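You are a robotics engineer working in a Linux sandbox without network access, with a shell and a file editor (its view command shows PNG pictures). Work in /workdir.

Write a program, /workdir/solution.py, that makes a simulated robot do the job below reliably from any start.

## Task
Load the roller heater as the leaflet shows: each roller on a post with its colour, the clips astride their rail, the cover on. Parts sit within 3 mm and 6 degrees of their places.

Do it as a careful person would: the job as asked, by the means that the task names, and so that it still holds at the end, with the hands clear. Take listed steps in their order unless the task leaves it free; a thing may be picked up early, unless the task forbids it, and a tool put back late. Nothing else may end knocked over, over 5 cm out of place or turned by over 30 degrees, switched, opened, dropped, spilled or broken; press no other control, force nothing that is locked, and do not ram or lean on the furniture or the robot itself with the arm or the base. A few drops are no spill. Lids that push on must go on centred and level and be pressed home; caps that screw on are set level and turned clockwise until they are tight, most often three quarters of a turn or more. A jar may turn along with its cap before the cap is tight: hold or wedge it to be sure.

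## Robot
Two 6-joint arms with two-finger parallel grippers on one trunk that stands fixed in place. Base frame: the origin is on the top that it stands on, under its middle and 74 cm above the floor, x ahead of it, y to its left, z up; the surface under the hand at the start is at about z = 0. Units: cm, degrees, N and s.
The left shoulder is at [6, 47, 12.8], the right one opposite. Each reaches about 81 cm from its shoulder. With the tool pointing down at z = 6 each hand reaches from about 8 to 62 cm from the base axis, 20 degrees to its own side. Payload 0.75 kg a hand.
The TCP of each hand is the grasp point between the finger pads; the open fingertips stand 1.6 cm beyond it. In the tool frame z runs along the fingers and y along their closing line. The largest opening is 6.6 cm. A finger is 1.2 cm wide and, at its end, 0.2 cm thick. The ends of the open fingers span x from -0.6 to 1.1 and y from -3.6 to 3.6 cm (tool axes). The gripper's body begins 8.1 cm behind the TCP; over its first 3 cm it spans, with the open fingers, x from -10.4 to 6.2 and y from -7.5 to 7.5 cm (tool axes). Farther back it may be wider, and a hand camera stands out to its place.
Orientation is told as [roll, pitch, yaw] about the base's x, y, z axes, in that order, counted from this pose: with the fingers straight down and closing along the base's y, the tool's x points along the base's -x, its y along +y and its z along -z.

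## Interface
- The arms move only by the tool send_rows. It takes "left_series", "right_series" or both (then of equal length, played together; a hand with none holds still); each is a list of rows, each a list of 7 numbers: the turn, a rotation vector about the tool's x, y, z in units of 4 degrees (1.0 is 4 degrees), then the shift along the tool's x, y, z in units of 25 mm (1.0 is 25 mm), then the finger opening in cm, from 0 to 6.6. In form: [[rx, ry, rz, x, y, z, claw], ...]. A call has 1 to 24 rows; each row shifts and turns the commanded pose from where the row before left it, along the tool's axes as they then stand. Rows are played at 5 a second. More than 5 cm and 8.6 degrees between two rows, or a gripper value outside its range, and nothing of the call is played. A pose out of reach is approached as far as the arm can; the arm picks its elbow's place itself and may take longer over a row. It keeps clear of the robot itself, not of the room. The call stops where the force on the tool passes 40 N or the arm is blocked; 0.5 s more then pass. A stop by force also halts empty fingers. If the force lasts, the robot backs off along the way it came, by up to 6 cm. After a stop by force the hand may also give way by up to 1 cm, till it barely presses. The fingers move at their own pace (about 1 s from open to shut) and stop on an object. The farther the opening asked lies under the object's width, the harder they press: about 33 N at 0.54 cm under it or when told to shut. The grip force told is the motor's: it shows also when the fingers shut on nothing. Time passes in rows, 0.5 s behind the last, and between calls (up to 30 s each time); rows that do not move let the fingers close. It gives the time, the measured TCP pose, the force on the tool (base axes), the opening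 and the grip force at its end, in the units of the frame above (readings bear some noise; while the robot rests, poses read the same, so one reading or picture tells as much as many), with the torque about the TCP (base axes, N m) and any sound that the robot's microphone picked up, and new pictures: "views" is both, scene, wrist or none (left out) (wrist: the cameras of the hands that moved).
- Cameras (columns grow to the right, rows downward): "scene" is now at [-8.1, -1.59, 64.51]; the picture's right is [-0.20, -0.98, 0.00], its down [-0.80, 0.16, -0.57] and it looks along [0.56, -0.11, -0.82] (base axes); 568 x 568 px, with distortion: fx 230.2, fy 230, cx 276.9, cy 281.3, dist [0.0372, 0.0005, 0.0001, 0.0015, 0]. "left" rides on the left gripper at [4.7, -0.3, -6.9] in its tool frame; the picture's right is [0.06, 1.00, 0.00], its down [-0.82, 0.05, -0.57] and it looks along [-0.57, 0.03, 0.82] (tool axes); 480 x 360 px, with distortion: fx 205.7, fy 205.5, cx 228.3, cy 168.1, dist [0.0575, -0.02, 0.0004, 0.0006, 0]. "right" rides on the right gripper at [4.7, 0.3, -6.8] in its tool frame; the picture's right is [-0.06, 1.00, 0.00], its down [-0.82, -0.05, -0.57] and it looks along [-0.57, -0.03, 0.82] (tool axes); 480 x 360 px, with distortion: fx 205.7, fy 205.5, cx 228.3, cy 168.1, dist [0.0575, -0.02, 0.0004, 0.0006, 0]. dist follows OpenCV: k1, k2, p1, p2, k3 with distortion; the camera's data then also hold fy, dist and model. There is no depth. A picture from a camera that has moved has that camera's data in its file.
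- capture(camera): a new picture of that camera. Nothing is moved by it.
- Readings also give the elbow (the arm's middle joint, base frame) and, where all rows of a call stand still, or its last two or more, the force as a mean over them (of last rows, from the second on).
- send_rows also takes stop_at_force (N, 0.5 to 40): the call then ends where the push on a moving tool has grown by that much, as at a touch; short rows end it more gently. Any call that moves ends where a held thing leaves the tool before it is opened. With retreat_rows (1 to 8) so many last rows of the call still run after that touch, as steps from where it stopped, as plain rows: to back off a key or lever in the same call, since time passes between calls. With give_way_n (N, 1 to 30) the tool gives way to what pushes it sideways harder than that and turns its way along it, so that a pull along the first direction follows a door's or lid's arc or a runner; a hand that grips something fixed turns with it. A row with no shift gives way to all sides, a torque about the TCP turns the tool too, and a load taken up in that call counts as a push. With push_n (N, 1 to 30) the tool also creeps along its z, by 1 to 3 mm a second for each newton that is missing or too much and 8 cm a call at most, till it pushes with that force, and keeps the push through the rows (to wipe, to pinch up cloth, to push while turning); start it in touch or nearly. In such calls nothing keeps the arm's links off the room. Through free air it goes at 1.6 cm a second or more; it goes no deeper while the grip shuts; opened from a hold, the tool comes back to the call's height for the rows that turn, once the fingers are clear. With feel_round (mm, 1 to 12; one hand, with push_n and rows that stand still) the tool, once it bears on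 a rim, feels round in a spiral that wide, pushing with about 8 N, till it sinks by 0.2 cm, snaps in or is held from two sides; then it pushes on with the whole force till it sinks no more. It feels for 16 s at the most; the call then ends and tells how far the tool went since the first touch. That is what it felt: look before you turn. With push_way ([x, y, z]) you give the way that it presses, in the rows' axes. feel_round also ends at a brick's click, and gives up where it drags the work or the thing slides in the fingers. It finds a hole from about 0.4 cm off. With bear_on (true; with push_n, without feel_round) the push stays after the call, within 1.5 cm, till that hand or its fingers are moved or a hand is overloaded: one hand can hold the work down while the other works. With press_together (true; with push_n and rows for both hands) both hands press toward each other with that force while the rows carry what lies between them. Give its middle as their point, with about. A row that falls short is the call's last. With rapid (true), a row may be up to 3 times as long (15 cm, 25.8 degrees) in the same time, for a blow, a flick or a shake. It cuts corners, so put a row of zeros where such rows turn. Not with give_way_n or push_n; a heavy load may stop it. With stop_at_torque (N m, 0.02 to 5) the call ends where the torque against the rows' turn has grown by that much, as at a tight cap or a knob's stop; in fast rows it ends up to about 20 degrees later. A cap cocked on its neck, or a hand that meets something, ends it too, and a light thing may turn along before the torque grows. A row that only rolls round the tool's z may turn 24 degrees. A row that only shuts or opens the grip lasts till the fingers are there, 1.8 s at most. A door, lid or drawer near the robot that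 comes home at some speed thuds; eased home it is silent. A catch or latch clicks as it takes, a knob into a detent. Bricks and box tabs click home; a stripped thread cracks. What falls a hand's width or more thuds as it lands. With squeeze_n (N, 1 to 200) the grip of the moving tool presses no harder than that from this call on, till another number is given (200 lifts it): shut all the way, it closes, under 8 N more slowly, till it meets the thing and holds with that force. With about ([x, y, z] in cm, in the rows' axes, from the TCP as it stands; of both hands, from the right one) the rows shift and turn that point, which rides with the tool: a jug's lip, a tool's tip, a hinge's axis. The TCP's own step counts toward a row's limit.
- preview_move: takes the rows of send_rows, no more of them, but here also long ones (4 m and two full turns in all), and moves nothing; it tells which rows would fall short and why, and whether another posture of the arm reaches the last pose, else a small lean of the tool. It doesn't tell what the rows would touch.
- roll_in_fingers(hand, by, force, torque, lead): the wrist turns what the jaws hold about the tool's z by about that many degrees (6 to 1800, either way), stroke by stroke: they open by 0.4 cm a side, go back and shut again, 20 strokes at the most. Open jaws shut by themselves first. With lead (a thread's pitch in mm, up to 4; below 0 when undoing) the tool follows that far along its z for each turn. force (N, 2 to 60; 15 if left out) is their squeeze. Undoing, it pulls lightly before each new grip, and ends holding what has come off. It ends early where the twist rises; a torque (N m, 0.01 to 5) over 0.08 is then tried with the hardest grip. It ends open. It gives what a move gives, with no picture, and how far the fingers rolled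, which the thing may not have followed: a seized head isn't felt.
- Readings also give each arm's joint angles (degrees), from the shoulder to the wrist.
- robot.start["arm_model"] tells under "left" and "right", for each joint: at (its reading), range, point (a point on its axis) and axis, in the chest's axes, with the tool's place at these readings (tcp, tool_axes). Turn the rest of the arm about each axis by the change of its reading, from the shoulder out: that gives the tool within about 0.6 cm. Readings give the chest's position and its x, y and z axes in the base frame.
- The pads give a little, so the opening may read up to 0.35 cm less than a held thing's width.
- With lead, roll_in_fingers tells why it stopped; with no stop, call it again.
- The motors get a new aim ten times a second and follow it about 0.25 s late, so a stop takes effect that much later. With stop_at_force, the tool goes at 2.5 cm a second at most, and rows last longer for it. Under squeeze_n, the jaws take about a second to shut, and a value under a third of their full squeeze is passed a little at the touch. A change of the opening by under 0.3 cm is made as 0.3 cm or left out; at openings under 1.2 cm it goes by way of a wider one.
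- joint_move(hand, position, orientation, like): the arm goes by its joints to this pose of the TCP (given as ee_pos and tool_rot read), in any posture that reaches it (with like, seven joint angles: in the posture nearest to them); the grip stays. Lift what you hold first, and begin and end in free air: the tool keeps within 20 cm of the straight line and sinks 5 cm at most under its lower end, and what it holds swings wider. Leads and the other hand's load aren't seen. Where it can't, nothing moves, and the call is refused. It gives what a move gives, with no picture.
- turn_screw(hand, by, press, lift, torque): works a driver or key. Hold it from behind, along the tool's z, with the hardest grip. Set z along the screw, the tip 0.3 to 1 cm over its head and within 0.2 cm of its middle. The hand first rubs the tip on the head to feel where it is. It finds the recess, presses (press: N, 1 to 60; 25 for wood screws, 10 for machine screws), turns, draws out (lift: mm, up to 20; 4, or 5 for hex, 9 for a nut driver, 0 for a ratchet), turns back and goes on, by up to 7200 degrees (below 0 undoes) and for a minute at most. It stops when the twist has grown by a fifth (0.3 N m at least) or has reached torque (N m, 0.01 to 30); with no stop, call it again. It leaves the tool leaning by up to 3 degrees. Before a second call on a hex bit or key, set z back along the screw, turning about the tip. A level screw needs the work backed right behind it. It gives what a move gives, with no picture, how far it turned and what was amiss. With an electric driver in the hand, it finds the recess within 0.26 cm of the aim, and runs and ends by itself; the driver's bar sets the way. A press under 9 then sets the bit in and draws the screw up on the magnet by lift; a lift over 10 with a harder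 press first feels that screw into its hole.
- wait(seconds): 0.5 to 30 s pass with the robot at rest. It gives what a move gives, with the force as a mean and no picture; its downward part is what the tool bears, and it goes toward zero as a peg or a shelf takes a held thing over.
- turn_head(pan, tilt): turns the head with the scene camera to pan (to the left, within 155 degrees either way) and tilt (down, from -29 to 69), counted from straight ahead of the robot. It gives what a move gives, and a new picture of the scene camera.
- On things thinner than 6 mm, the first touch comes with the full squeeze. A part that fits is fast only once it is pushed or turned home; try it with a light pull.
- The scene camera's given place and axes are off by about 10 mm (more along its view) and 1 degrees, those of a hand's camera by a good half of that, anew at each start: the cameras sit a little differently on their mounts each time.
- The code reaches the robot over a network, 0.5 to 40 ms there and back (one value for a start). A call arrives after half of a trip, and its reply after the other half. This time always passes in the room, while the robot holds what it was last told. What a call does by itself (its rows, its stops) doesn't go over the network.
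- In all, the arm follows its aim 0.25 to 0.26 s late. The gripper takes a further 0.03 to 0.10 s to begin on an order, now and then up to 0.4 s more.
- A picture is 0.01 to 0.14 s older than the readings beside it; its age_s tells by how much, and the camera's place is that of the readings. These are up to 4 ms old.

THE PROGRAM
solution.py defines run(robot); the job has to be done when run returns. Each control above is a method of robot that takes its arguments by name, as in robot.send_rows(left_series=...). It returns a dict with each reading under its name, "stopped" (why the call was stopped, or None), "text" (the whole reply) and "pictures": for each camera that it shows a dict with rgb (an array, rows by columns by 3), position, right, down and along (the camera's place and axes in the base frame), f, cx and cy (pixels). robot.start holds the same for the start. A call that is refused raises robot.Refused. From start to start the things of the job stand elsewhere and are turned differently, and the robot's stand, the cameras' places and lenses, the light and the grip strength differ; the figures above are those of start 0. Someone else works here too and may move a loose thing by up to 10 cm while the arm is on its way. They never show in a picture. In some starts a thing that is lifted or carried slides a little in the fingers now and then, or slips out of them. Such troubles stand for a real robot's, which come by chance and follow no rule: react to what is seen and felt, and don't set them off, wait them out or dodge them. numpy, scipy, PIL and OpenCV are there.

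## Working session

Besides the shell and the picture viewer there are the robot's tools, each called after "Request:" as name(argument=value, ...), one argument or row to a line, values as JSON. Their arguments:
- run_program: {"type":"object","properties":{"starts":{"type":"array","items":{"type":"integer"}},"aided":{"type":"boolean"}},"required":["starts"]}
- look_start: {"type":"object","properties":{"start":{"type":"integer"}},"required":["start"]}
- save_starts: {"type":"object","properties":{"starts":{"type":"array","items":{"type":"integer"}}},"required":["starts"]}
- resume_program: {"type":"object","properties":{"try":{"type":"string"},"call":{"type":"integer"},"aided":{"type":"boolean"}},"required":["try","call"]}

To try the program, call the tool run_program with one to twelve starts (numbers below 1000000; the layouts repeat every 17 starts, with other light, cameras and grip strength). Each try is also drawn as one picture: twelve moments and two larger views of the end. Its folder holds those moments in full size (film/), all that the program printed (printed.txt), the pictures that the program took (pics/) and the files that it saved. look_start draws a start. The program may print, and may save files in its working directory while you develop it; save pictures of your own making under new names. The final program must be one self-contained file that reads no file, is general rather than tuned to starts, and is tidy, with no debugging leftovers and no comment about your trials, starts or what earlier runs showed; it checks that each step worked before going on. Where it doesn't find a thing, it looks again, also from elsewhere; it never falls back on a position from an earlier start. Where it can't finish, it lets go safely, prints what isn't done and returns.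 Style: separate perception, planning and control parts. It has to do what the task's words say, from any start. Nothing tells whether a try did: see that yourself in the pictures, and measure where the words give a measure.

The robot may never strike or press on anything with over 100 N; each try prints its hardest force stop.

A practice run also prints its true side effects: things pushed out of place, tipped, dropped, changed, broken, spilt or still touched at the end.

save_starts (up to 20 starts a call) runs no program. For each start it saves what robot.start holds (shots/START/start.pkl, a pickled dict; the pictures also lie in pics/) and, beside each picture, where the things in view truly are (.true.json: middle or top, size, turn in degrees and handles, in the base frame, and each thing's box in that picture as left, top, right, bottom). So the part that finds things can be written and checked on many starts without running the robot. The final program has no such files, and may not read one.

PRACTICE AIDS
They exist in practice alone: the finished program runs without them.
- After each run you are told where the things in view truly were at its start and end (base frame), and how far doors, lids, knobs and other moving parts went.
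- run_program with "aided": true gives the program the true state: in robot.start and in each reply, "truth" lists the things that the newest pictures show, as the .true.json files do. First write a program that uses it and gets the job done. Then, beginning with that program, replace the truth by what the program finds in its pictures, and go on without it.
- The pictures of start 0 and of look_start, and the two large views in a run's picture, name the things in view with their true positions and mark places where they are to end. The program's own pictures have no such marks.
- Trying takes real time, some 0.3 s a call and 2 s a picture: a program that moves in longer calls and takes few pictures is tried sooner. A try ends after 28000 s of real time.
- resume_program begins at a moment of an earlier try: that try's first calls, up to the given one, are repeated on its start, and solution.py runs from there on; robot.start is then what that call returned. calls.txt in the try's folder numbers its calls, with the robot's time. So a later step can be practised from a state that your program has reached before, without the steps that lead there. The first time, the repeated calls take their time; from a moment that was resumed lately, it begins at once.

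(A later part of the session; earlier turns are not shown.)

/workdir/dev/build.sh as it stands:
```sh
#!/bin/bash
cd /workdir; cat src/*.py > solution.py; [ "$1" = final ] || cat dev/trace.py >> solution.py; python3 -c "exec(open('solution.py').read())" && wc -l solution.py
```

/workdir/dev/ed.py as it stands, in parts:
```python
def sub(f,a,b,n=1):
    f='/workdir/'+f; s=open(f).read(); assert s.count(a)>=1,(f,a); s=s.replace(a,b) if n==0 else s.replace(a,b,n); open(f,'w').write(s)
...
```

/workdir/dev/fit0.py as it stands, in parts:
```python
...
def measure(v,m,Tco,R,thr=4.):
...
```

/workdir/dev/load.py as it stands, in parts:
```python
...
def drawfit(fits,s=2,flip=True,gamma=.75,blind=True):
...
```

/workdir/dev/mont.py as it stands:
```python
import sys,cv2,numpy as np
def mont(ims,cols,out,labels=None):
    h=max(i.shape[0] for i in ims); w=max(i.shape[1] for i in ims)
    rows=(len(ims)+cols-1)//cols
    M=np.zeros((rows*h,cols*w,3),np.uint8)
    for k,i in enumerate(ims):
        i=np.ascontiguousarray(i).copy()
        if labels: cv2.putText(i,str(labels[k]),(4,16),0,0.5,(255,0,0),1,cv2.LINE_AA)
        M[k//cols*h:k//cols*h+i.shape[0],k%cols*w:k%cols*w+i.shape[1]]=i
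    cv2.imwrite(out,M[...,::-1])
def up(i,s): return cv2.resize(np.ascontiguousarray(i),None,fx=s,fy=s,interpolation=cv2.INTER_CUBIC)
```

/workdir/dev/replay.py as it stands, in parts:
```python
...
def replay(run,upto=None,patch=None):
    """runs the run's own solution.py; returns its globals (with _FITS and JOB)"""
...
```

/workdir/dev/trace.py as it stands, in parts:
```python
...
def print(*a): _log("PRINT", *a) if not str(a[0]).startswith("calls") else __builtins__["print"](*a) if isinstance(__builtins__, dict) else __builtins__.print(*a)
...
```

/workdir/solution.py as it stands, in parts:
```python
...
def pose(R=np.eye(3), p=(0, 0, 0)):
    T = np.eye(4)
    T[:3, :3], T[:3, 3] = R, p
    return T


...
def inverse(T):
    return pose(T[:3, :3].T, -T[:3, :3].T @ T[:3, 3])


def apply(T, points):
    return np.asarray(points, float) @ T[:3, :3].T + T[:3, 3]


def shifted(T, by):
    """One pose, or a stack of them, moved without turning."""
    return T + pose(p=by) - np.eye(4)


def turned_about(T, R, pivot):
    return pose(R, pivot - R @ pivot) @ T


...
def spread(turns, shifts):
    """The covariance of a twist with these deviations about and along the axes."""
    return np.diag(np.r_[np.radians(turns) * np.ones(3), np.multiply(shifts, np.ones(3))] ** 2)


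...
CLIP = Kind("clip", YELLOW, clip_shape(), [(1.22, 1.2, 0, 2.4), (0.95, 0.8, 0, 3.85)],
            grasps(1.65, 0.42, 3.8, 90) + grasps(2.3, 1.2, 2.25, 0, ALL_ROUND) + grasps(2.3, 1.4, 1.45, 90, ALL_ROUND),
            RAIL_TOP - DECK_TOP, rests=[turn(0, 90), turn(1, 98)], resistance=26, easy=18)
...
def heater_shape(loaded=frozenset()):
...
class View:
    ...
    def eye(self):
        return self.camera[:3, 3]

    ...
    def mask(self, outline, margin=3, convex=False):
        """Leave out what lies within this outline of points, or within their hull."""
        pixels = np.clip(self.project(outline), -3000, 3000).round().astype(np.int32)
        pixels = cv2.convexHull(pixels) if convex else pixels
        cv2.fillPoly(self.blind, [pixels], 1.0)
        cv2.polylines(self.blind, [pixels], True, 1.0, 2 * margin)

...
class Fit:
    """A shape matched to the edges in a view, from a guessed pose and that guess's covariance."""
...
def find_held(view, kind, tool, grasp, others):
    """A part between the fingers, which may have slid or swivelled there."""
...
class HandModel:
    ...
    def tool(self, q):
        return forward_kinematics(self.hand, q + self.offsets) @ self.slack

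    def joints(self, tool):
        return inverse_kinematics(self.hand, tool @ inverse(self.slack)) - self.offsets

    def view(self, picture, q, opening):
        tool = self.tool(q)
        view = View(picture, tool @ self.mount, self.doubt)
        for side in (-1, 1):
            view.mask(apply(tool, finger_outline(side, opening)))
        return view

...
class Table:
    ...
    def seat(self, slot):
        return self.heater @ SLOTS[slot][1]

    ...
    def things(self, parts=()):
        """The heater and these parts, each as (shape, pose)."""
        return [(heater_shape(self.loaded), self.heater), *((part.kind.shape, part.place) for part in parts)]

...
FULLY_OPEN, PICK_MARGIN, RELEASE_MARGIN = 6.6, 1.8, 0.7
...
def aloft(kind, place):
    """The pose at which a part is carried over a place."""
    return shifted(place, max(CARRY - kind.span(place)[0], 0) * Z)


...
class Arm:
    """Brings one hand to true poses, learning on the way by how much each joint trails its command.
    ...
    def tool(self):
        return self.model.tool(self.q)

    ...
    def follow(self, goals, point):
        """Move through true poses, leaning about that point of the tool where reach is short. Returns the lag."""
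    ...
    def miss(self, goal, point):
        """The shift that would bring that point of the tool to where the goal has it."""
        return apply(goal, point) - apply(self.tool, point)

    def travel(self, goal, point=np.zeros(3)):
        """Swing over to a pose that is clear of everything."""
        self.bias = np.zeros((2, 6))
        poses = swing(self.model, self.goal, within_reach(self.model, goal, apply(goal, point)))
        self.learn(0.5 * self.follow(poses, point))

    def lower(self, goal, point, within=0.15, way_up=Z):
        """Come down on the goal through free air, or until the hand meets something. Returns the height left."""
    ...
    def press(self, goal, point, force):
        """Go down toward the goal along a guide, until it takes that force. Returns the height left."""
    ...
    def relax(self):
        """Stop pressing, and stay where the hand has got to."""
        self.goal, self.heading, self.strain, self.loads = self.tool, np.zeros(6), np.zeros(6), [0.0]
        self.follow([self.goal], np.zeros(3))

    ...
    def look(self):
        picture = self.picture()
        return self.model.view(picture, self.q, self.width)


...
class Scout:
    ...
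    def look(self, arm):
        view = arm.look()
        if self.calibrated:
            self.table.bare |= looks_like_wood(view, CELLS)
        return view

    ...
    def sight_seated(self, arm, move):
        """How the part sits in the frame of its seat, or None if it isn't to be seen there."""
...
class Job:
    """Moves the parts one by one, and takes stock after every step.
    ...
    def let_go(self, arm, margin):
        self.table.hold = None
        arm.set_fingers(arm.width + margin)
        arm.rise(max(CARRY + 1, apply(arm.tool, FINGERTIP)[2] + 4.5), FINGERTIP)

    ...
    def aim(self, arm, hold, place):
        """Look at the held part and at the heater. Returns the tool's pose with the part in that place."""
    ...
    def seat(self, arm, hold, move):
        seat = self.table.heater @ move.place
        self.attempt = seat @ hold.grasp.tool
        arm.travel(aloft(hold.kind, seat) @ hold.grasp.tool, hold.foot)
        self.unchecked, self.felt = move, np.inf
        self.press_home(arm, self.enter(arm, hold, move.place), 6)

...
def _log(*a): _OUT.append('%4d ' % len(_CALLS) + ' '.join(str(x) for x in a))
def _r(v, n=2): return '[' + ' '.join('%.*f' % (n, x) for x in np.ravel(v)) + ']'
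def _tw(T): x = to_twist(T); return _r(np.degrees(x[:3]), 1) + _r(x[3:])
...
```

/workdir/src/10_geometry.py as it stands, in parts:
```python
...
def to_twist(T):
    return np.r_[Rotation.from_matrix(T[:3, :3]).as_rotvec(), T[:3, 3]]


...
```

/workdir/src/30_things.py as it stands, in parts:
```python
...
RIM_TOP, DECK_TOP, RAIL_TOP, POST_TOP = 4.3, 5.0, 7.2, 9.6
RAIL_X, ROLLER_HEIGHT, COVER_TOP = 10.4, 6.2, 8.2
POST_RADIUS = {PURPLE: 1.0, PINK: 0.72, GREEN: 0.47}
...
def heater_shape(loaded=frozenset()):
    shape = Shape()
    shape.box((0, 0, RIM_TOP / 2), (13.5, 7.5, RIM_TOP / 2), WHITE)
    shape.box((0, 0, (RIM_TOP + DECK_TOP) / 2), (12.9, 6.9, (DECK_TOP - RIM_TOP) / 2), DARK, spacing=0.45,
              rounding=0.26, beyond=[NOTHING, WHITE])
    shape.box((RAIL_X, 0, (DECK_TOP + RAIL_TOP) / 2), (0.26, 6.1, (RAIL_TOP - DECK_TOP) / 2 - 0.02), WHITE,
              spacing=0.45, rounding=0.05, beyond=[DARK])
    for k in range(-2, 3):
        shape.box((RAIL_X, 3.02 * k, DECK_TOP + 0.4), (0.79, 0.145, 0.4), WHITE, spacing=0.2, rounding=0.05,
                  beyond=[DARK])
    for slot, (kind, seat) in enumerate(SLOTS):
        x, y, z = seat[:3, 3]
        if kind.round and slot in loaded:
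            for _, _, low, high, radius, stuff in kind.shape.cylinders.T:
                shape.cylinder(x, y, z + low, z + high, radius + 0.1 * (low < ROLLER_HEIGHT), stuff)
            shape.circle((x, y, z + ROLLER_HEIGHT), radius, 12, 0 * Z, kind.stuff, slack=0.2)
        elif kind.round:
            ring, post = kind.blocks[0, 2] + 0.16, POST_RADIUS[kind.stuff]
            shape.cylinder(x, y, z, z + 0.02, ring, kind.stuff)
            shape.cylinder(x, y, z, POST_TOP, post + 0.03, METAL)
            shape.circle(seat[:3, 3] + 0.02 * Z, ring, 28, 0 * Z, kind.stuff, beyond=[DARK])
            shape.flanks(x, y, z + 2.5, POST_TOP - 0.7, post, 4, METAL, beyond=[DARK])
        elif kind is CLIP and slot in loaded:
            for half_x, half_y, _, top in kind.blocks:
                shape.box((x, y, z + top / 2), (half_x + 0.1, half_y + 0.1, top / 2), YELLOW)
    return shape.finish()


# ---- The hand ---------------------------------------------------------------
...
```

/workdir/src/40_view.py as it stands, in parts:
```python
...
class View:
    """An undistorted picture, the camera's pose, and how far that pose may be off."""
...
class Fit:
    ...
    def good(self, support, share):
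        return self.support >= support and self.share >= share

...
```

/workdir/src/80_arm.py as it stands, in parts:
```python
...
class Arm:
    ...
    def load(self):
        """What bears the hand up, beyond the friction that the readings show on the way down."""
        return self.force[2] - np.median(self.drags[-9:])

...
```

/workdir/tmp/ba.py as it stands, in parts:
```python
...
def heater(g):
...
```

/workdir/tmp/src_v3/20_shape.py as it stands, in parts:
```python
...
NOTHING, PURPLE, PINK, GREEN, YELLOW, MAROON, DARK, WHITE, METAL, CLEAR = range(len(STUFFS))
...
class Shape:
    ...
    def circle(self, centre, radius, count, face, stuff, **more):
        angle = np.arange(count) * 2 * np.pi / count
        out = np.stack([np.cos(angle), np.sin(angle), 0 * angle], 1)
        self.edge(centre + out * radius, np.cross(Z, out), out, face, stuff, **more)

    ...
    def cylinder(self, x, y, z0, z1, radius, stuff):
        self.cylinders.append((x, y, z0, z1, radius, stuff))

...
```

```bash
cd /workdir && cat > tmp/xp.py <<'E'
def _press(self, goal, point, force, along=None):
    def slope(measure):
        return np.array([measure(self.model.tool(self.q + step)) - measure(self.tool) for step in np.eye(6)])
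    lever = slope(lambda T: apply(T, point)[2])
    give = self.COMPLIANCE * lever / (self.COMPLIANCE @ lever ** 2)
    def way(d): return (self.model.joints(shifted(goal, 0.1*d)) - self.model.joints(goal))*10
    up = way(Z); side = way(along) if along is not None else 0*up
    steer = getattr(self,'steer',0.0)
    push = -lever @ (self.strain - steer*side); rest = self.strain + give*push - steer*side
    for _ in range(60):
        height = -self.miss(goal, point)[2]
        if height < 0.08 or self.loads[-1] > force or np.linalg.norm(self.force) > 34:
            break
        target = shifted(goal, (height - min(height, 0.2)) * Z)
        lag = self.follow([target], point)
        short = -self.miss(target, point)[2]
        push += 1.2*short
        rest = 0.7*rest + lag + self.GAIN*up*short
        if along is not None:
            e = self.miss(goal, point) @ along; moved = max(height + self.miss(goal, point)[2], 0)
            steer += _KI*e*min(moved/0.2,1)*max(push,0.4)
            _log('        y %.2f z %.2f push %.2f steer %.2f load %.0f' % (-e, apply(self.tool,point)[2]-5.1, push, steer, self.load))
        self.strain = rest - give*push + steer*side
        self.loads.append(7.5*push)
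    self.steer = steer
    return -self.miss(goal, point)[2]
_KI=1.0
Arm.press=_press
_relax0=Arm.relax
def _relax(s): s.steer=0.0; _relax0(s)
Arm.relax=_relax
class _Done(BaseException): pass
_run2=_run
def _run(p):
    try: _run2(p)
    except _Done: pass
Job.wind_up=lambda s: None
def _peek(self,arm,hold,move,home,label):
    t=self.table; view=arm.look(); fit=find_held(view,CLIP,arm.tool,hold.grasp,t.things())
    if not fit: return _log('PEEK',label,'no clip')
    view.mask(apply(fit.pose, CLIP.shape.points), convex=True)
    h=Fit(view,heater_shape(t.loaded),t.heater,spread((.3,.3,1.5),.3),(12,8,5,4,3))
    _log('PEEK',label,'%d/%d'%(h.support,h.expected),'clip in seat',_tw(inverse(h.pose@move.place)@fit.pose),'heater',_tw(inverse(t.heater)@h.pose),'in hand',_tw(inverse(arm.tool@hold.place)@fit.pose),'tool',_r((inverse(t.heater@move.place)[:3,:3])@-arm.miss(home,hold.foot)))
def _approach(self,arm,hold,move,dy):
    t=self.table; kind=hold.kind; seat=t.heater@move.place
    arm.travel(aloft(hold.kind, seat) @ hold.grasp.tool, hold.foot)
    arm.lower(shifted(self.aim(arm, hold, move.place), (kind.entry + 1.1) * Z), hold.foot, within=0.4)
    along=seat[:3,1]; home = shifted(self.aim(arm, hold, move.place),dy*along)
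    for height in (0.6, 0.25): arm.lower(shifted(home, (kind.entry + height) * Z), hold.foot, within=0.25)
    return home,along
E
cat > tmp/x2.py <<'E'
def _exp(self, arm, hold, move):
    home,along=_approach(self,arm,hold,move,.22); foot=hold.foot
    peek=lambda l: _peek(self,arm,hold,move,home,l)
    arm.press(shifted(home,1.1*Z),foot,26,along); peek('1.1')
    arm.press(shifted(home,.2*Z),foot,max(arm.loads)+6,along); peek('stuck'); arm.relax()
    axis=np.cross(along,Z)
    for dy,dz,amp in ((-.5,0,3),(-.5,0,5),(-.5,.5,5),(0,.7,5),(-.6,-.5,5)):
        base=arm.tool; pivot=apply(base,foot); base=turned_about(base,home[:3,:3]@base[:3,:3].T,pivot)
        goals=[shifted(turned_about(base,Rotation.from_rotvec(np.radians(a)*axis).as_matrix(),pivot),dy*along+dz*Z) for a in [amp/2,amp,0,-amp,0,amp,0,-amp,0,amp,0,-amp,0,amp,0,-amp,0,amp,0,-amp,-amp/2,0]]
        arm.follow(goals,foot); arm.relax(); peek('rocked %s'%((dy,dz,amp),))
    self.let_go(arm,RELEASE_MARGIN); self.scout.sight_seated(arm,move)
    raise _Done
Job.seat=_exp
E
cat > dev/tx.sh <<'E'
#!/bin/bash
# tx.sh run [grep -E pattern]: compact experiment trace
sed 's/  */ /g; s/ sd \[.*//; s/-0\.0\([] ]\)/0\1/g; s/ 0\.\([0-9]\)/ .\1/g; s/\[0\./[./g; s/-0\./-./g' /workdir/runs/$1/trace.txt | grep -E "${2:-.}" | cut -c1-200
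E
chmod +x dev/tx.sh; python3 dev/mkresume.py 018_start48 421 && cat tmp/xp.py tmp/x2.py >> solution.py
```

```text
2008 solution.py
resume at call 421 loaded [0, 1, 2, 3, 4, 5, 6, 7, 8, 9]
```

Request:
resume_program(
  try="018_start48",
  call=421,
)

```text
start 48: the program ran to its end; ended at 553 s after 48 calls; force stops 0; side effects: none; picture: runs/020_start48/film.png
truly, at the start (base frame, cm): roller heater middle [32.8, -2.8, 4.8], turned -2.0 degrees; large roller middle [46.3, 33.7, 3.7], turned 19.0 degrees; large roller middle [40.1, 23.0, 3.7], turned 22.0 degrees; large roller middle [38.6, 11.7, 3.1], turned -163.0 degrees; large roller middle [26.3, 36.5, 3.7], turned -90.0 degrees; medium roller middle [46.4, 25.7, 3.7], turned 15.0 degrees; medium roller middle [35.8, 37.0, 3.7], turned -90.0 degrees; medium roller middle [33.0, 11.8, 3.1], turned -91.0 degrees; small roller middle [46.4, 18.0, 3.7], turned -173.0 degrees; small roller middle [39.8, 30.0, 3.7], turned -90.0 degrees; small roller middle [32.7, 21.2, 3.7], turned -90.0 degrees; roller clip middle [23.6, -22.9, 2.5], turned 165.0 degrees; roller clip middle [32.7, -21.6, 2.5], turned -151.0 degrees; roller clip middle [26.8, -35.5, 2.5], turned -90.0 degrees; roller clip middle [24.3, -39.8, 2.5], turned 144.0 degrees; clear roller cover middle [43.4, -32.5, 5.7], turned -90.0 degrees
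truly, at the end (base frame, cm): roller heater middle [32.6, -3.8, 4.8], turned -7.0 degrees; large roller middle [32.7, -0.3, 8.1], turned -8.0 degrees; large roller middle [37.7, -0.9, 8.1], turned 47.0 degrees; large roller middle [22.9, 0.9, 8.1], turned 70.0 degrees; large roller middle [27.8, 0.3, 8.1], turned -166.0 degrees; medium roller middle [29.1, -7.2, 8.1], turned 7.0 degrees; medium roller middle [21.6, -6.4, 8.1], turned -167.0 degrees; medium roller middle [25.4, -6.8, 8.1], turned -57.0 degrees; small roller middle [35.7, -8.0, 8.1], turned -161.0 degrees; small roller middle [32.6, -7.6, 8.1], turned -86.0 degrees; small roller middle [38.8, -8.3, 8.1], turned 163.0 degrees; roller clip middle [42.7, -6.4, 8.1], turned 176.0 degrees; roller clip middle [32.7, -21.6, 2.5], turned -151.0 degrees; roller clip middle [26.8, -35.5, 2.5], turned -90.0 degrees; roller clip middle [24.3, -39.8, 2.5], turned 144.0 degrees; clear roller cover middle [43.4, -32.5, 5.7], turned -90.0 degrees
calls 48 |
```

```bash
cd /workdir && dev/tx.sh $(ls runs | tail -1) " y |PEEK|SITS|SETB|Error|line"
```

```text
 9 y -.02 z 2.08 push -.04 steer .01 load -5
 10 y -.03 z 1.97 push .08 steer .01 load -2
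 11 y -.03 z 1.97 push .32 steer .01 load -7
 12 y -.04 z 1.95 push .53 steer .02 load 2
 13 y -.04 z 1.95 push .78 steer .02 load -4
 14 y -.03 z 1.95 push 1.02 steer .02 load 9
 15 y -.01 z 1.74 push 1.00 steer .03 load 11
 16 y -.01 z 1.73 push 1.23 steer .03 load 9
 17 y -.00 z 1.72 push 1.46 steer .03 load 11
 18 y -.03 z 1.52 push 1.46 steer .08 load 12
 19 y -.04 z 1.42 push 1.58 steer .11 load 5
 20 y -.04 z 1.39 push 1.78 steer .12 load 12
 21 y -.04 z 1.19 push 1.78 steer .18 load 12
 22 y -.04 z 1.04 push 1.73 steer .23 load 12
 23 PEEK 1.1 73/100 clip in seat [.3 .3 .9][-.04 .20 1.04] heater [-.1 .3 .1][.02 -.03 .12] in hand [.3 .4 .9][-.01 .00 .00] tool [.02 -.04 1.02]
 24 y -.04 z .95 push 1.88 steer .25 load 1
 25 y -.03 z .94 push 2.12 steer .25 load 8
 26 y -.04 z .94 push 2.35 steer .26 load 2
 27 y -.04 z .89 push 2.54 steer .28 load 11
 28 y .00 z .79 push 2.66 steer .27 load 7
 29 PEEK stuck 75/97 clip in seat [.7 .3 1.0][-.05 .20 .86] heater [-.1 .3 .0][.02 .01 .10] in hand [.6 .5 1.0][-.02 .01 .03] tool [.01 .00 .81]
 33 PEEK rocked (-.5, 0, 3) 75/94 clip in seat [.4 .2 1.7][-.01 .19 .88] heater [-.2 .3 -1.0][-.05 -.24 .19] in hand [.6 .2 .6][-.01 .01 .03] tool [-.05 -.46 .90]
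 36 PEEK rocked (-.5, 0, 5) 39/117 clip in seat [.6 .5 2.4][-.01 -.82 1.06] heater [-.3 -.1 -2.0][.02 .45 -.07] in hand [.6 .1 .5][-.00 .03 -.01] tool [-.10 -.95 .95]
 39 PEEK rocked (-.5, .5, 5) 47/153 clip in seat [.0 .4 3.0][-.47 -1.61 2.77] heater [.4 .6 -3.5][.37 .97 -1.42] in hand [1.1 .6 .3][-.02 .04 .03] tool [-.22 -1.56 1.10]
 42 PEEK rocked (0, .7, 5) 42/153 clip in seat [.5 .3 3.0][-.43 -1.61 2.94] heater [.4 .6 -4.0][.32 .87 -1.43] in hand [1.5 .1 -.1][-.00 .07 .02] tool [-.29 -1.76 1.30]
 45 PEEK rocked (-.6, -.5, 5) 39/134 clip in seat [3.1 -1.0 .5][-.35 -2.00 2.35] heater [.2 .5 -2.0][.07 .57 -.90] in hand [2.9 -.5 -.7][.02 .17 .02] tool [-.37 -2.20 1.25]
 48 SITS 11 False
```

```bash
cd /workdir && cat > tmp/h1.py <<'E'
import sys; sys.path.insert(0,'dev')
import replay,pickle,numpy as np,copy
for r in sys.argv[1:]:
    run='018_start'+r; R=[]
    def patch(G):
        def before(s,view,loaded):
            h=s.table.hold
            R.append(dict(run=r,k=len(G['_CALLS']),view={k:(v.astype(np.float16) if k in('rgb','blind') else v) for k,v in vars(view).items() if k!='maps'},loaded=loaded,heater=s.table.heater,kind=h and h.kind.name))
        G['_wrap'](G['Scout'],'sight_heater',before=before)
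    replay.replay(run,None,patch); pickle.dump(R,open(f'tmp/h_{r}.pkl','wb')); print(r,len(R))
E
(python3 tmp/h1.py 39 42 47 & python3 tmp/h1.py 44 48; wait)
cat > tmp/h2.py <<'E'
import sys; sys.path.insert(0,'dev')
from load import *
def cases():
    for r in (39,42,44,47,48):
        for x in pickle.load(open(f'tmp/h_{r}.pkl','rb')):
            v=View.__new__(View); v.__dict__.update(x['view']); v.rgb=v.rgb.astype(np.float32); v.blind=v.blind.astype(np.float32); v.maps={}; x['view']=v; yield x
if __name__=='__main__':
    ims=[];lab=[]
    for x in cases():
        f=Fit(x['view'],heater_shape(x['loaded']),x['heater'],spread((0.05, 0.05, 0.3), (0.1, 0.1, 0.03)),(8,5,4,3))
        if f.share<.72 or f.support<40:
            print(x['run'],x['k'],x['kind'],f.support,f.expected,'%.2f'%f.share,to_twist(inverse(x['heater'])@f.pose)[3:].round(2))
            if not f.good(20,.6): ims.append(drawfit(f,1.33)); lab.append('%s %d'%(x['run'],x['k']))
    mont(ims,3,'tmp/a.png',lab)
E
python3 tmp/h2.py
```

```text
44 32
48 34
39 31
42 38
47 30
39 663 cover 26 89 0.29 [-0.03 -0.01  0.02]
39 672 cover 56 89 0.63 [ 0.03 -0.01  0.04]
39 677 cover 37 50 0.74 [-0.02  0.14 -0.  ]
42 247 medium pink roller 33 46 0.72 [ 0.06 -0.06  0.05]
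42 250 medium pink roller 40 57 0.70 [0.02 0.05 0.06]
42 284 medium pink roller 58 83 0.70 [-0.05 -0.01  0.02]
42 518 clip 12 16 0.75 [0.01 0.   0.  ]
42 532 clip 12 13 0.92 [0.01 0.   0.01]
42 545 clip 19 23 0.83 [0.03 0.03 0.01]
42 628 clip 30 31 0.97 [0.04 0.03 0.08]
44 637 clip 14 15 0.93 [0.01 0.02 0.02]
44 650 clip 25 26 0.96 [-0.02 -0.01  0.04]
47 656 cover 37 39 0.95 [ 0.02  0.   -0.02]
48 671 clip 18 23 0.78 [0.01 0.08 0.02]
48 686 clip 15 16 0.94 [0.06 0.07 0.02]
48 701 clip 20 24 0.83 [0.04 0.09 0.02]
```

View /workdir/tmp/a.png

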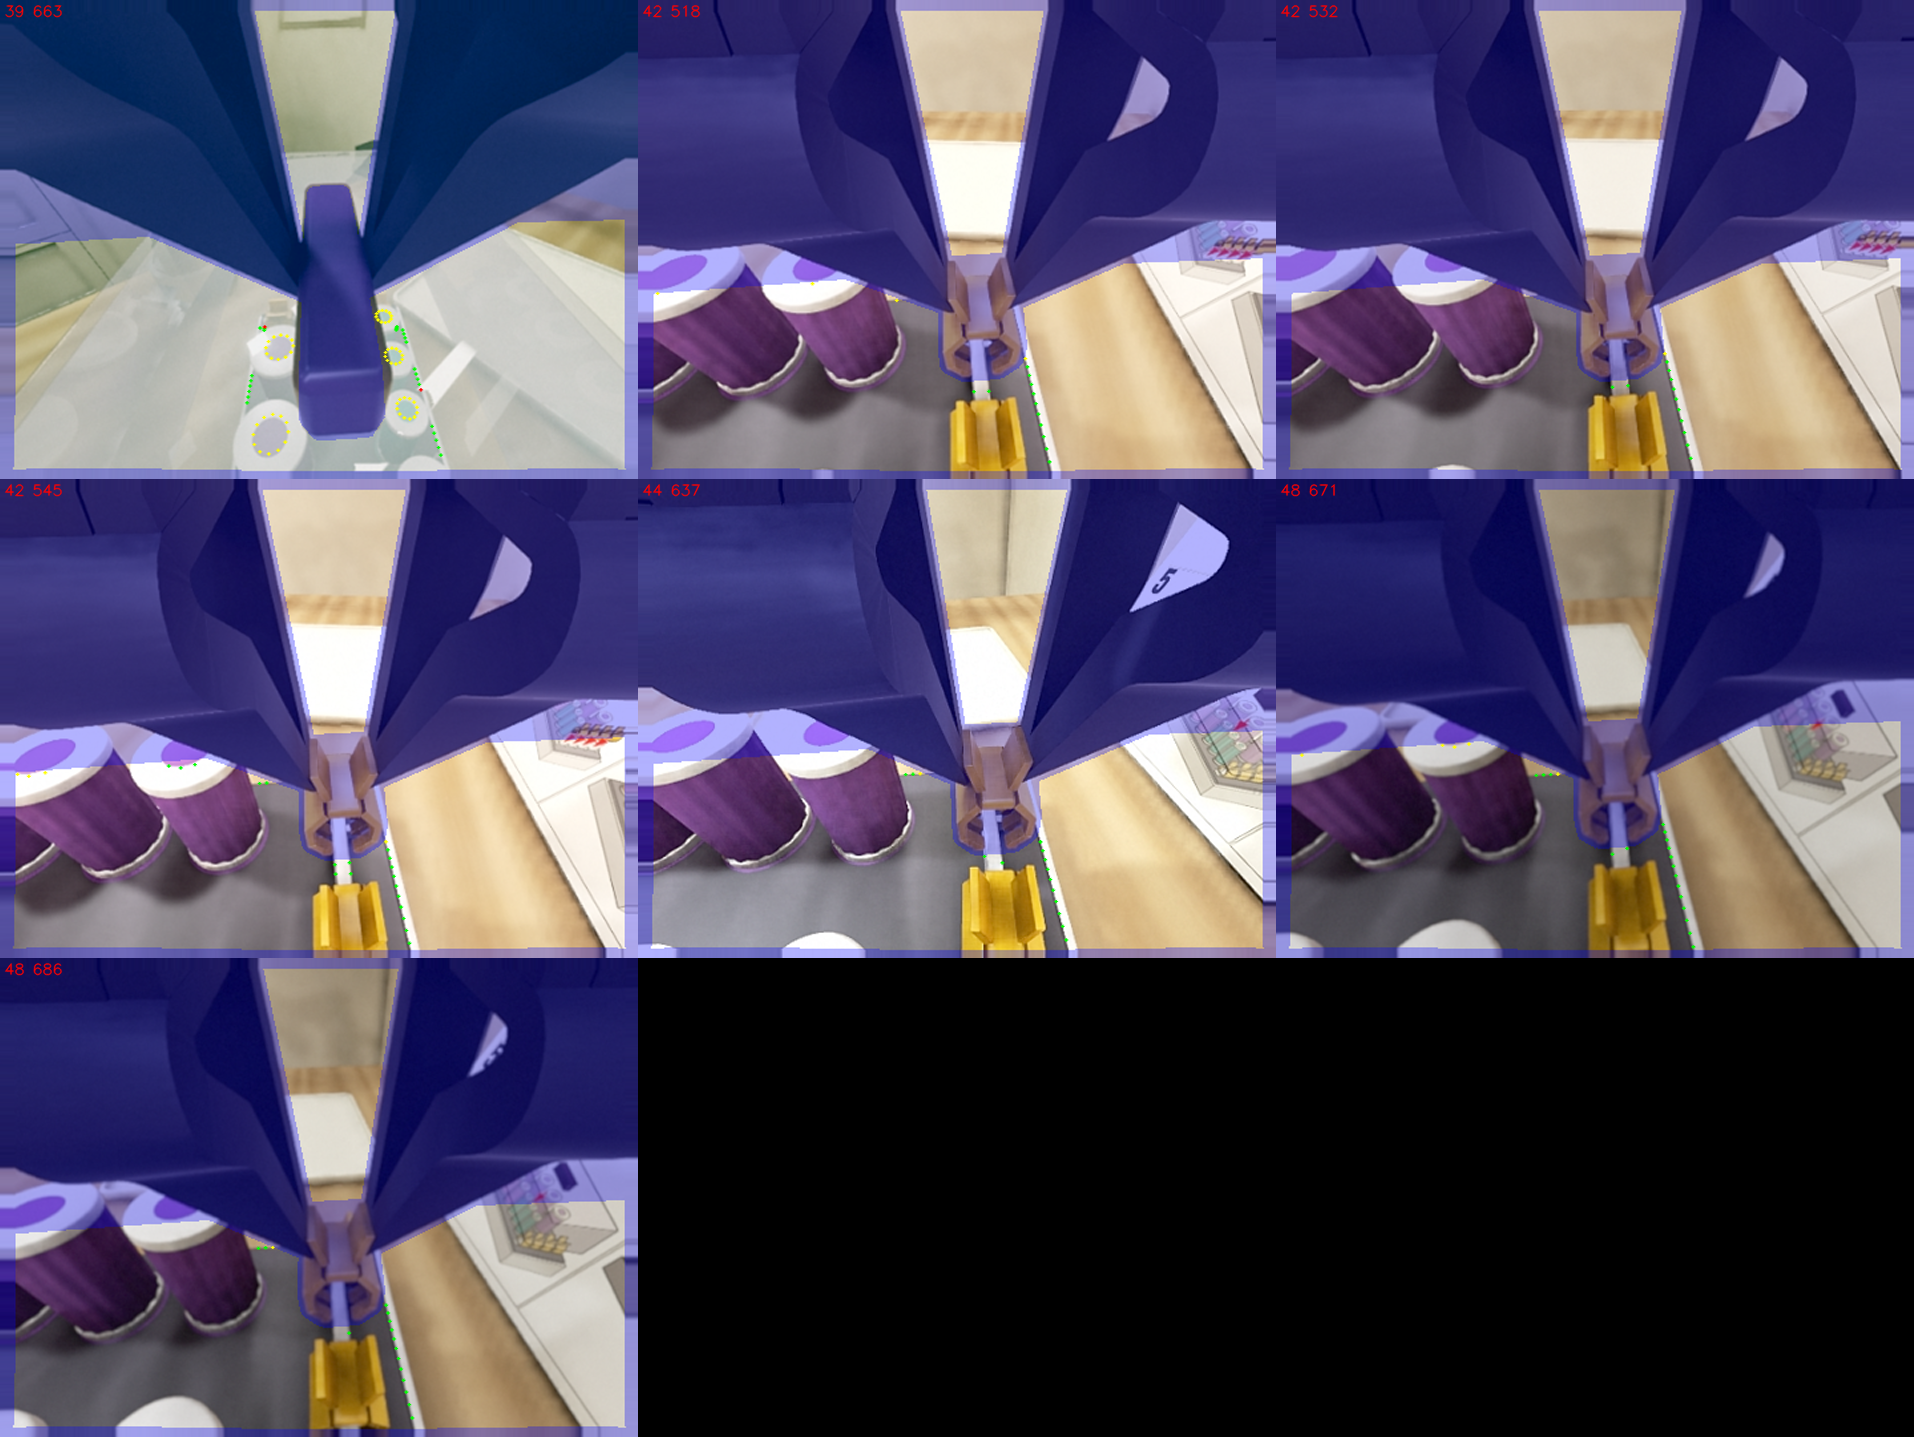

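```bash
cd /workdir && cp -r src tmp/src_v4 && cat dev/ed.py && python3 - <<'E'
import sys; sys.path.insert(0,'dev')
from ed import *
sub('src/30_things.py','''        if kind.round and slot in loaded:
            for _, _, low, high, radius, stuff in kind.shape.cylinders.T:
                shape.cylinder(x, y, z + low, z + high, radius + 0.1 * (low < ROLLER_HEIGHT), stuff)
            shape.circle((x, y, z + ROLLER_HEIGHT), radius, 12, 0 * Z, kind.stuff, slack=0.2)
        elif kind.round:
            ring, post = kind.blocks[0, 2] + 0.16, POST_RADIUS[kind.stuff]
            shape.cylinder(x, y, z, z + 0.02, ring, kind.stuff)
            shape.cylinder(x, y, z, POST_TOP, post + 0.03, METAL)
            shape.circle(seat[:3, 3] + 0.02 * Z, ring, 28, 0 * Z, kind.stuff, beyond=[DARK])
''','''        if kind.round:
            ring = kind.blocks[0, 2] + 0.16
            shape.cylinder(x, y, z, z + 0.02, ring, kind.stuff)
            shape.circle((x, y, z + 0.02), ring, 28, 0 * Z, kind.stuff, beyond=[DARK], slack=0.06 * (slot in loaded))
        if kind.round and slot in loaded:
            for _, _, low, high, radius, stuff in kind.shape.cylinders.T:
                shape.cylinder(x, y, z + low, z + high, radius + 0.1 * (0 < low < ROLLER_HEIGHT), stuff)
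            shape.circle((x, y, z + ROLLER_HEIGHT), -radius, 12, 0 * Z, WHITE, slack=0.2)  # the rim's inner edge
        elif kind.round:
            post = POST_RADIUS[kind.stuff]
            shape.cylinder(x, y, z, POST_TOP, post + 0.03, METAL)
''')
E
cat > tmp/h3.py <<'E'
import sys; sys.path.insert(0,'dev'); sys.path.insert(0,'tmp')
from h2 import *
ims=[];lab=[];sh=[]
for x in cases():
    f=Fit(x['view'],heater_shape(x['loaded']),x['heater'],spread((0.05, 0.05, 0.3), (0.1, 0.1, 0.03)),(8,5,4,3)); sh.append(f.share)
    if f.share<.72 or f.support<40: print(x['run'],x['k'],x['kind'],f.support,f.expected,'%.2f'%f.share,to_twist(inverse(x['heater'])@f.pose)[3:].round(2),np.sqrt(np.diag(f.covariance))[3:].round(2))
    if (x['run'],x['k']) in ((39,663),(42,518),(48,671),(44,637)): ims.append(drawfit(f,2)); lab.append('%s %d'%(x['run'],x['k']))
print(np.percentile(sh,(0,5,25,50)))
mont(ims,2,'tmp/a.png',lab)
E
python3 tmp/h3.py
```

```text
def sub(f,a,b,n=1):
    f='/workdir/'+f; s=open(f).read(); assert s.count(a)>=1,(f,a); s=s.replace(a,b) if n==0 else s.replace(a,b,n); open(f,'w').write(s)
def between(f,a,b,new):
    f='/workdir/'+f; s=open(f).read(); i=s.index(a); j=s.index(b,i) if b else len(s); open(f,'w').write(s[:i]+new+s[j:])
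39 677 cover 48 76 0.63 [-0.04  0.14 -0.  ] [0.06 0.03 0.05]
42 247 medium pink roller 38 57 0.67 [ 0.05 -0.07  0.04] [0.05 0.05 0.08]
42 250 medium pink roller 43 72 0.60 [0.05 0.06 0.09] [0.04 0.05 0.07]
42 284 medium pink roller 66 102 0.65 [-0.03 -0.    0.02] [0.03 0.03 0.05]
42 327 small green roller 72 102 0.71 [-0.16  0.05  0.08] [0.04 0.02 0.05]
42 439 clip 72 154 0.47 [0.01 0.18 0.16] [0.02 0.03 0.06]
42 518 clip 32 42 0.76 [-0.    0.01  0.04] [0.02 0.03 0.05]
42 532 clip 32 41 0.78 [ 0.   -0.    0.04] [0.02 0.03 0.05]
42 541 clip 73 102 0.72 [ 0.02  0.1  -0.01] [0.02 0.04 0.05]
42 545 clip 36 51 0.71 [ 0.03 -0.    0.05] [0.02 0.03 0.05]
42 628 clip 36 39 0.92 [0.03 0.02 0.09] [0.03 0.06 0.06]
42 660 cover 88 128 0.69 [-0.09  0.05  0.04] [0.04 0.02 0.05]
42 665 cover 59 105 0.56 [ 0.03 -0.    0.08] [0.03 0.02 0.04]
44 331 small green roller 82 114 0.72 [0.01 0.02 0.05] [0.03 0.02 0.04]
44 364 small green roller 102 144 0.71 [ 0.06 -0.04  0.01] [0.04 0.03 0.05]
44 484 clip 145 206 0.70 [0.01 0.11 0.14] [0.02 0.02 0.03]
44 637 clip 21 40 0.53 [-0.06  0.36  0.25] [0.02 0.03 0.06]
44 650 clip 30 51 0.59 [ 0.    0.16 -0.04] [0.02 0.04 0.05]
47 296 medium pink roller 73 107 0.68 [0.02 0.01 0.02] [0.03 0.02 0.03]
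47 492 clip 48 98 0.49 [-0.03 -0.24  0.21] [0.02 0.03 0.06]
47 656 cover 40 70 0.57 [-0.01 -0.   -0.02] [0.05 0.03 0.05]
48 228 medium pink roller 62 88 0.70 [0.02 0.02 0.04] [0.04 0.03 0.05]
48 428 clip 83 155 0.54 [-0.    0.13  0.12] [0.02 0.03 0.05]
48 671 clip 32 51 0.63 [-0.    0.05  0.07] [0.02 0.04 0.05]
48 680 clip 69 102 0.68 [-0.01  0.22 -0.04] [0.02 0.04 0.06]
48 686 clip 32 43 0.74 [0.05 0.07 0.05] [0.02 0.04 0.05]
48 695 clip 73 102 0.72 [0.02 0.21 0.01] [0.02 0.04 0.05]
48 701 clip 36 53 0.68 [0.03 0.07 0.04] [0.02 0.04 0.05]
48 759 cover 80 115 0.70 [-0.07 -0.09 -0.02] [0.06 0.03 0.05]
48 764 cover 48 83 0.58 [0.05 0.01 0.02] [0.06 0.04 0.06]
[0.468 0.603 0.759 0.809]Traceback (most recent call last):
  File "/workdir/tmp/h3.py", line 9, in <module>
    mont(ims,2,'tmp/a.png',lab)
    ~~~~^^^^^^^^^^^^^^^^^^^^^^^
  File "/workdir/dev/mont.py", line 3, in mont
    h=max(i.shape[0] for i in ims); w=max(i.shape[1] for i in ims)
ValueError: max() iterable argument is empty
```

```bash
cd /workdir && sed -i "s/in ((39,663),(42,518),(48,671),(44,637))/in (('39',663),('42',439),('47',656),('44',637))/" tmp/h3.py && python3 tmp/h3.py >/dev/null
```

```text
(no output)
```

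View /workdir/tmp/a.png

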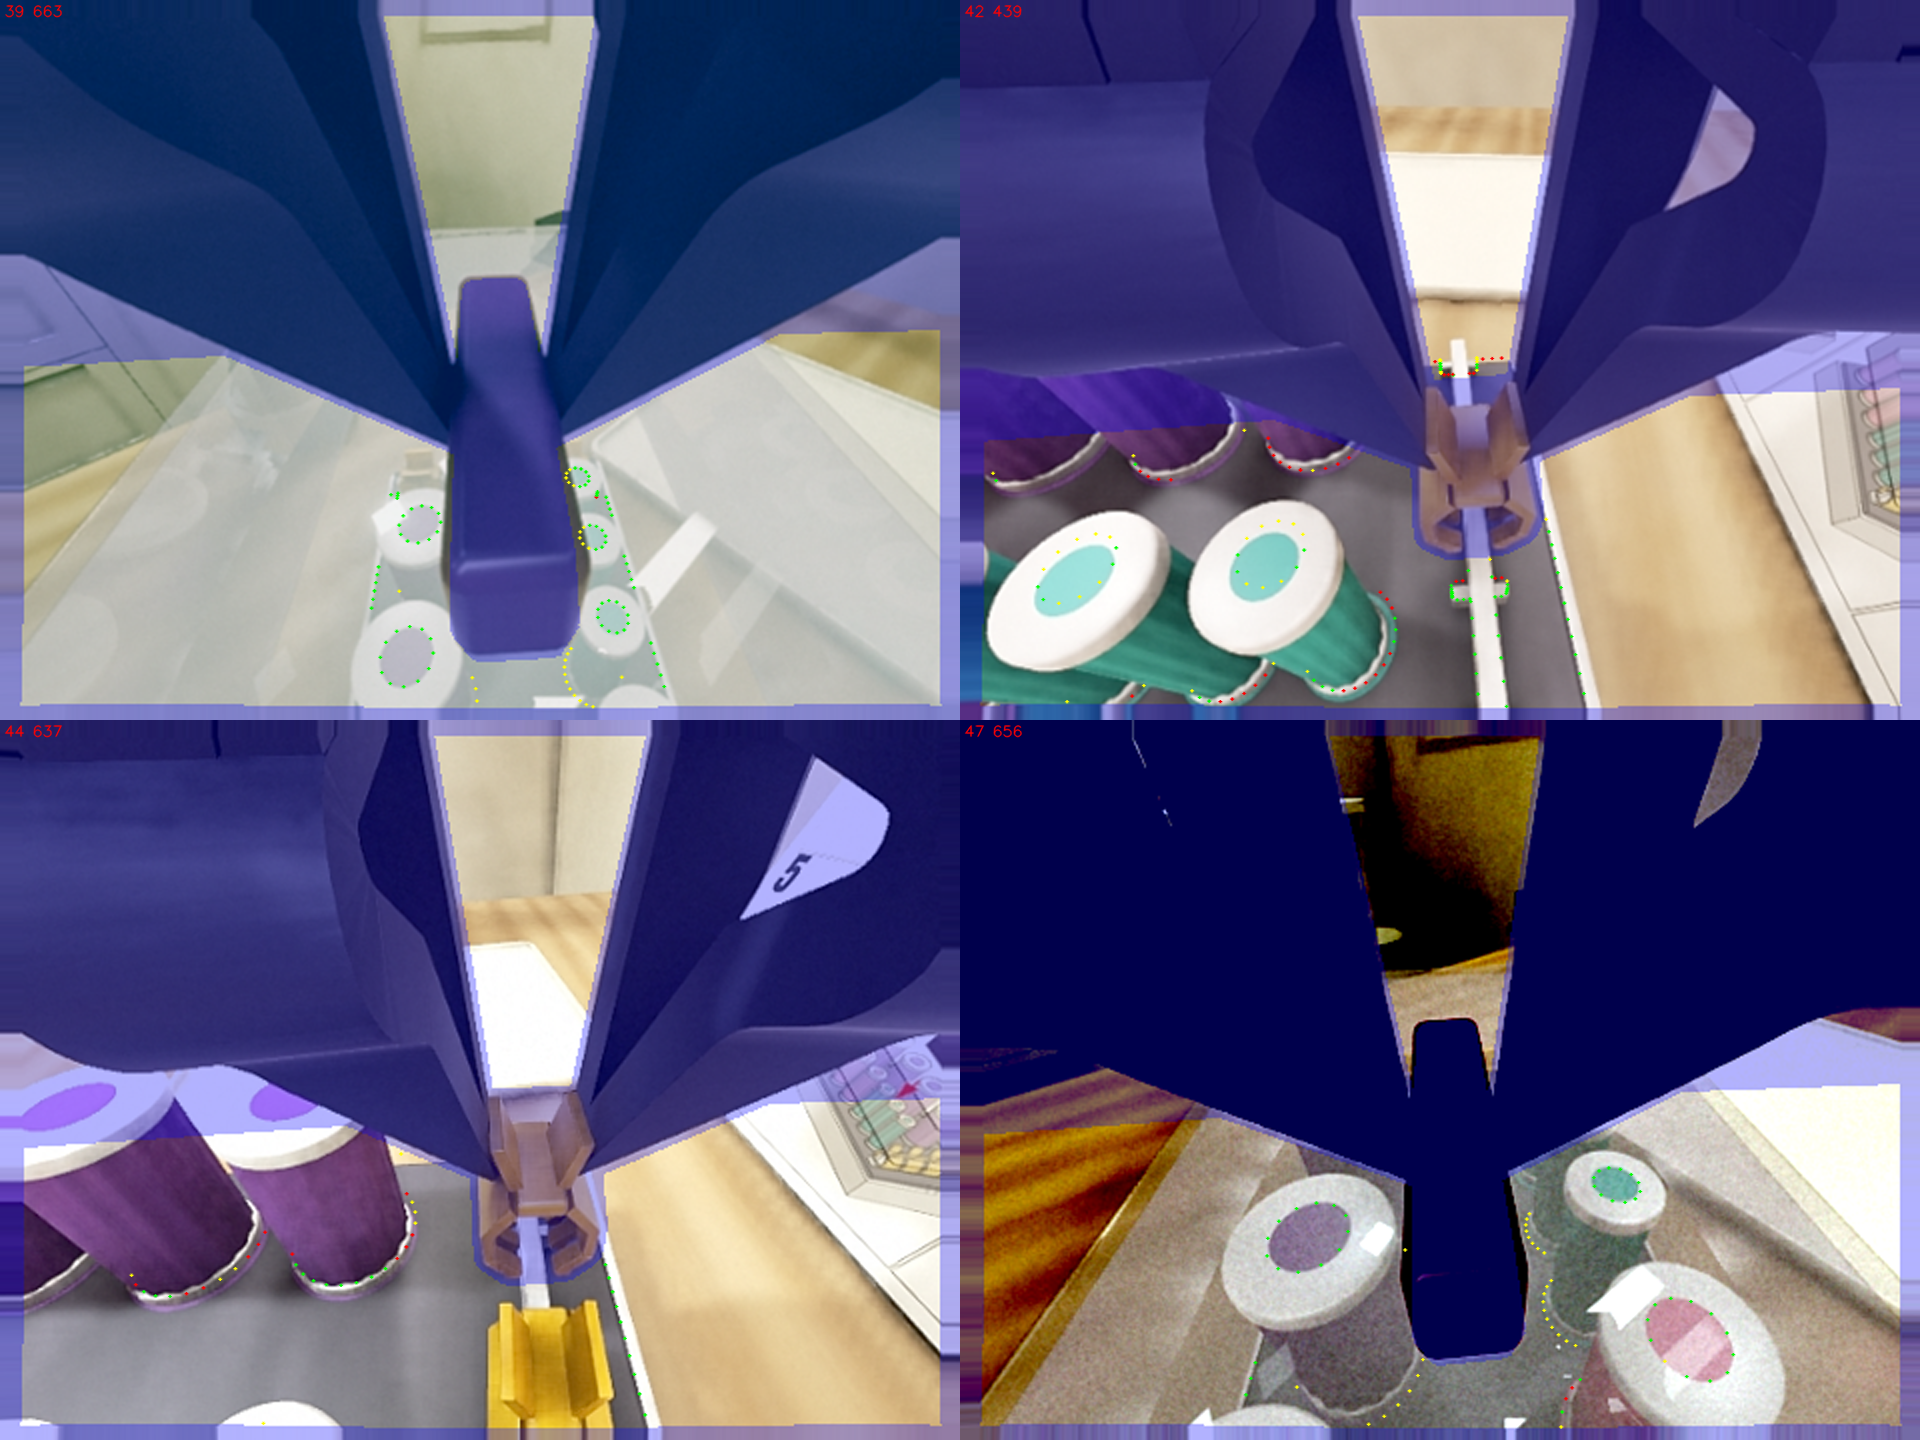

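```bash
cd /workdir && cp tmp/src_v4/30_things.py src/30_things.py && python3 - <<'E'
import sys; sys.path.insert(0,'dev')
from ed import *
sub('src/30_things.py',"shape.circle((x, y, z + ROLLER_HEIGHT), radius, 12, 0 * Z, kind.stuff, slack=0.2)","shape.circle((x, y, z + ROLLER_HEIGHT), -radius, 12, 0 * Z, WHITE, slack=0.2)  # the rim's inner edge")
E
python3 tmp/h3.py; cat tmp/p2.py
```

```text
42 247 medium pink roller 33 46 0.72 [ 0.06 -0.06  0.05] [0.05 0.05 0.09]
42 250 medium pink roller 40 57 0.70 [0.02 0.05 0.06] [0.04 0.05 0.07]
42 284 medium pink roller 58 83 0.70 [-0.05 -0.01  0.02] [0.03 0.03 0.05]
42 518 clip 12 16 0.75 [0.01 0.   0.  ] [0.03 0.17 0.11]
42 532 clip 12 13 0.92 [0.01 0.   0.01] [0.03 0.17 0.11]
42 545 clip 19 23 0.83 [0.03 0.03 0.01] [0.03 0.08 0.09]
42 628 clip 30 31 0.97 [0.04 0.03 0.08] [0.04 0.06 0.07]
44 637 clip 14 15 0.93 [0.01 0.02 0.02] [0.03 0.09 0.09]
44 650 clip 25 26 0.96 [-0.02 -0.01  0.04] [0.03 0.07 0.09]
47 656 cover 39 39 1.00 [ 0.02  0.   -0.03] [0.07 0.04 0.05]
48 671 clip 18 23 0.78 [0.01 0.08 0.02] [0.03 0.09 0.09]
48 686 clip 15 16 0.94 [0.06 0.07 0.02] [0.03 0.09 0.1 ]
48 701 clip 20 24 0.83 [0.04 0.09 0.02] [0.03 0.08 0.09]
[0.699 0.777 0.84  0.884]
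import sys; sys.path.insert(0,'dev')
from load import *
NM=dict(zip(KINDS,('large','medium','small','clip','cover')))
def setup(s):
    r=shot(s); T=truth(s); t=Table(); t.heater=upright(*T[0]['centre'][:2],0,T[0]['yaw'])
    models={h:HandModel(h,inverse(read_tool_pose(r,h))@read_camera_pose(r['pictures'][h])) for h in HANDS}
    for k in KINDS:
        for a in T:
            if NM[k] in a['name']: t.loose.append(Part(k,upright(*a['centre'][:2],a['foot_top_z'][0],a['yaw'])))
    p=r['pictures']['scene']; t.bare=cv2.morphologyEx(looks_like_wood(View(p,read_camera_pose(p),SCENE_DOUBT),CELLS).astype(np.uint8),cv2.MORPH_CLOSE,np.ones((3,3)))>0
    return t,models
def lean(model,kind,place,g):
    T=aloft(kind,place); tool=T@g.tool; L=within_reach(model,tool,T[:3,3]); return kind.span(L@inverse(g.tool))[0]
def sim(t,models,until=15):
    P=Planner(models,t); out=[]; n=0
    while len(t.loaded)<until:
        m=P.next_move(); n+=1
        if m is None or n>60: out.append('STUCK %s'%t.open_slots()); break
        k=m.part.kind
        if not t.hold:
            t.loose.remove(m.part); t.hold=Hold(k,m.hand,m.grasp,m.part.place@m.pick_turn); low=lean(models[m.hand],k,t.hold.origin,m.grasp); pc=m.cost; continue
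        pl=m.place if m.slot is None else t.heater@m.place; low=min(low,lean(models[m.hand],k,pl,m.grasp))
        out.append('%s%s:%.0f%s/%.1f%s'%(m.hand[0],m.slot if m.slot is not None else '(%d,%d,t%.0f)'%(*m.place[:2,3],tilt_of(m.place)),180-tilt_of(m.grasp.tool),'m'*m.grasp.makeshift,pc,' LOW%.1f'%low if low<12.3 else ''))
        t.hold=None
        if m.slot is None: t.loose.append(Part(k,m.place))
        else: t.loaded|={m.slot}
    return out
if __name__=='__main__':
  for s in map(int,sys.argv[1:]):
    t,models=setup(s); t0=time.time(); n=len(t.loose); out=sim(t,models)
    print(s,n,'%.0fs'%(time.time()-t0),' '.join(out),flush=True)
```

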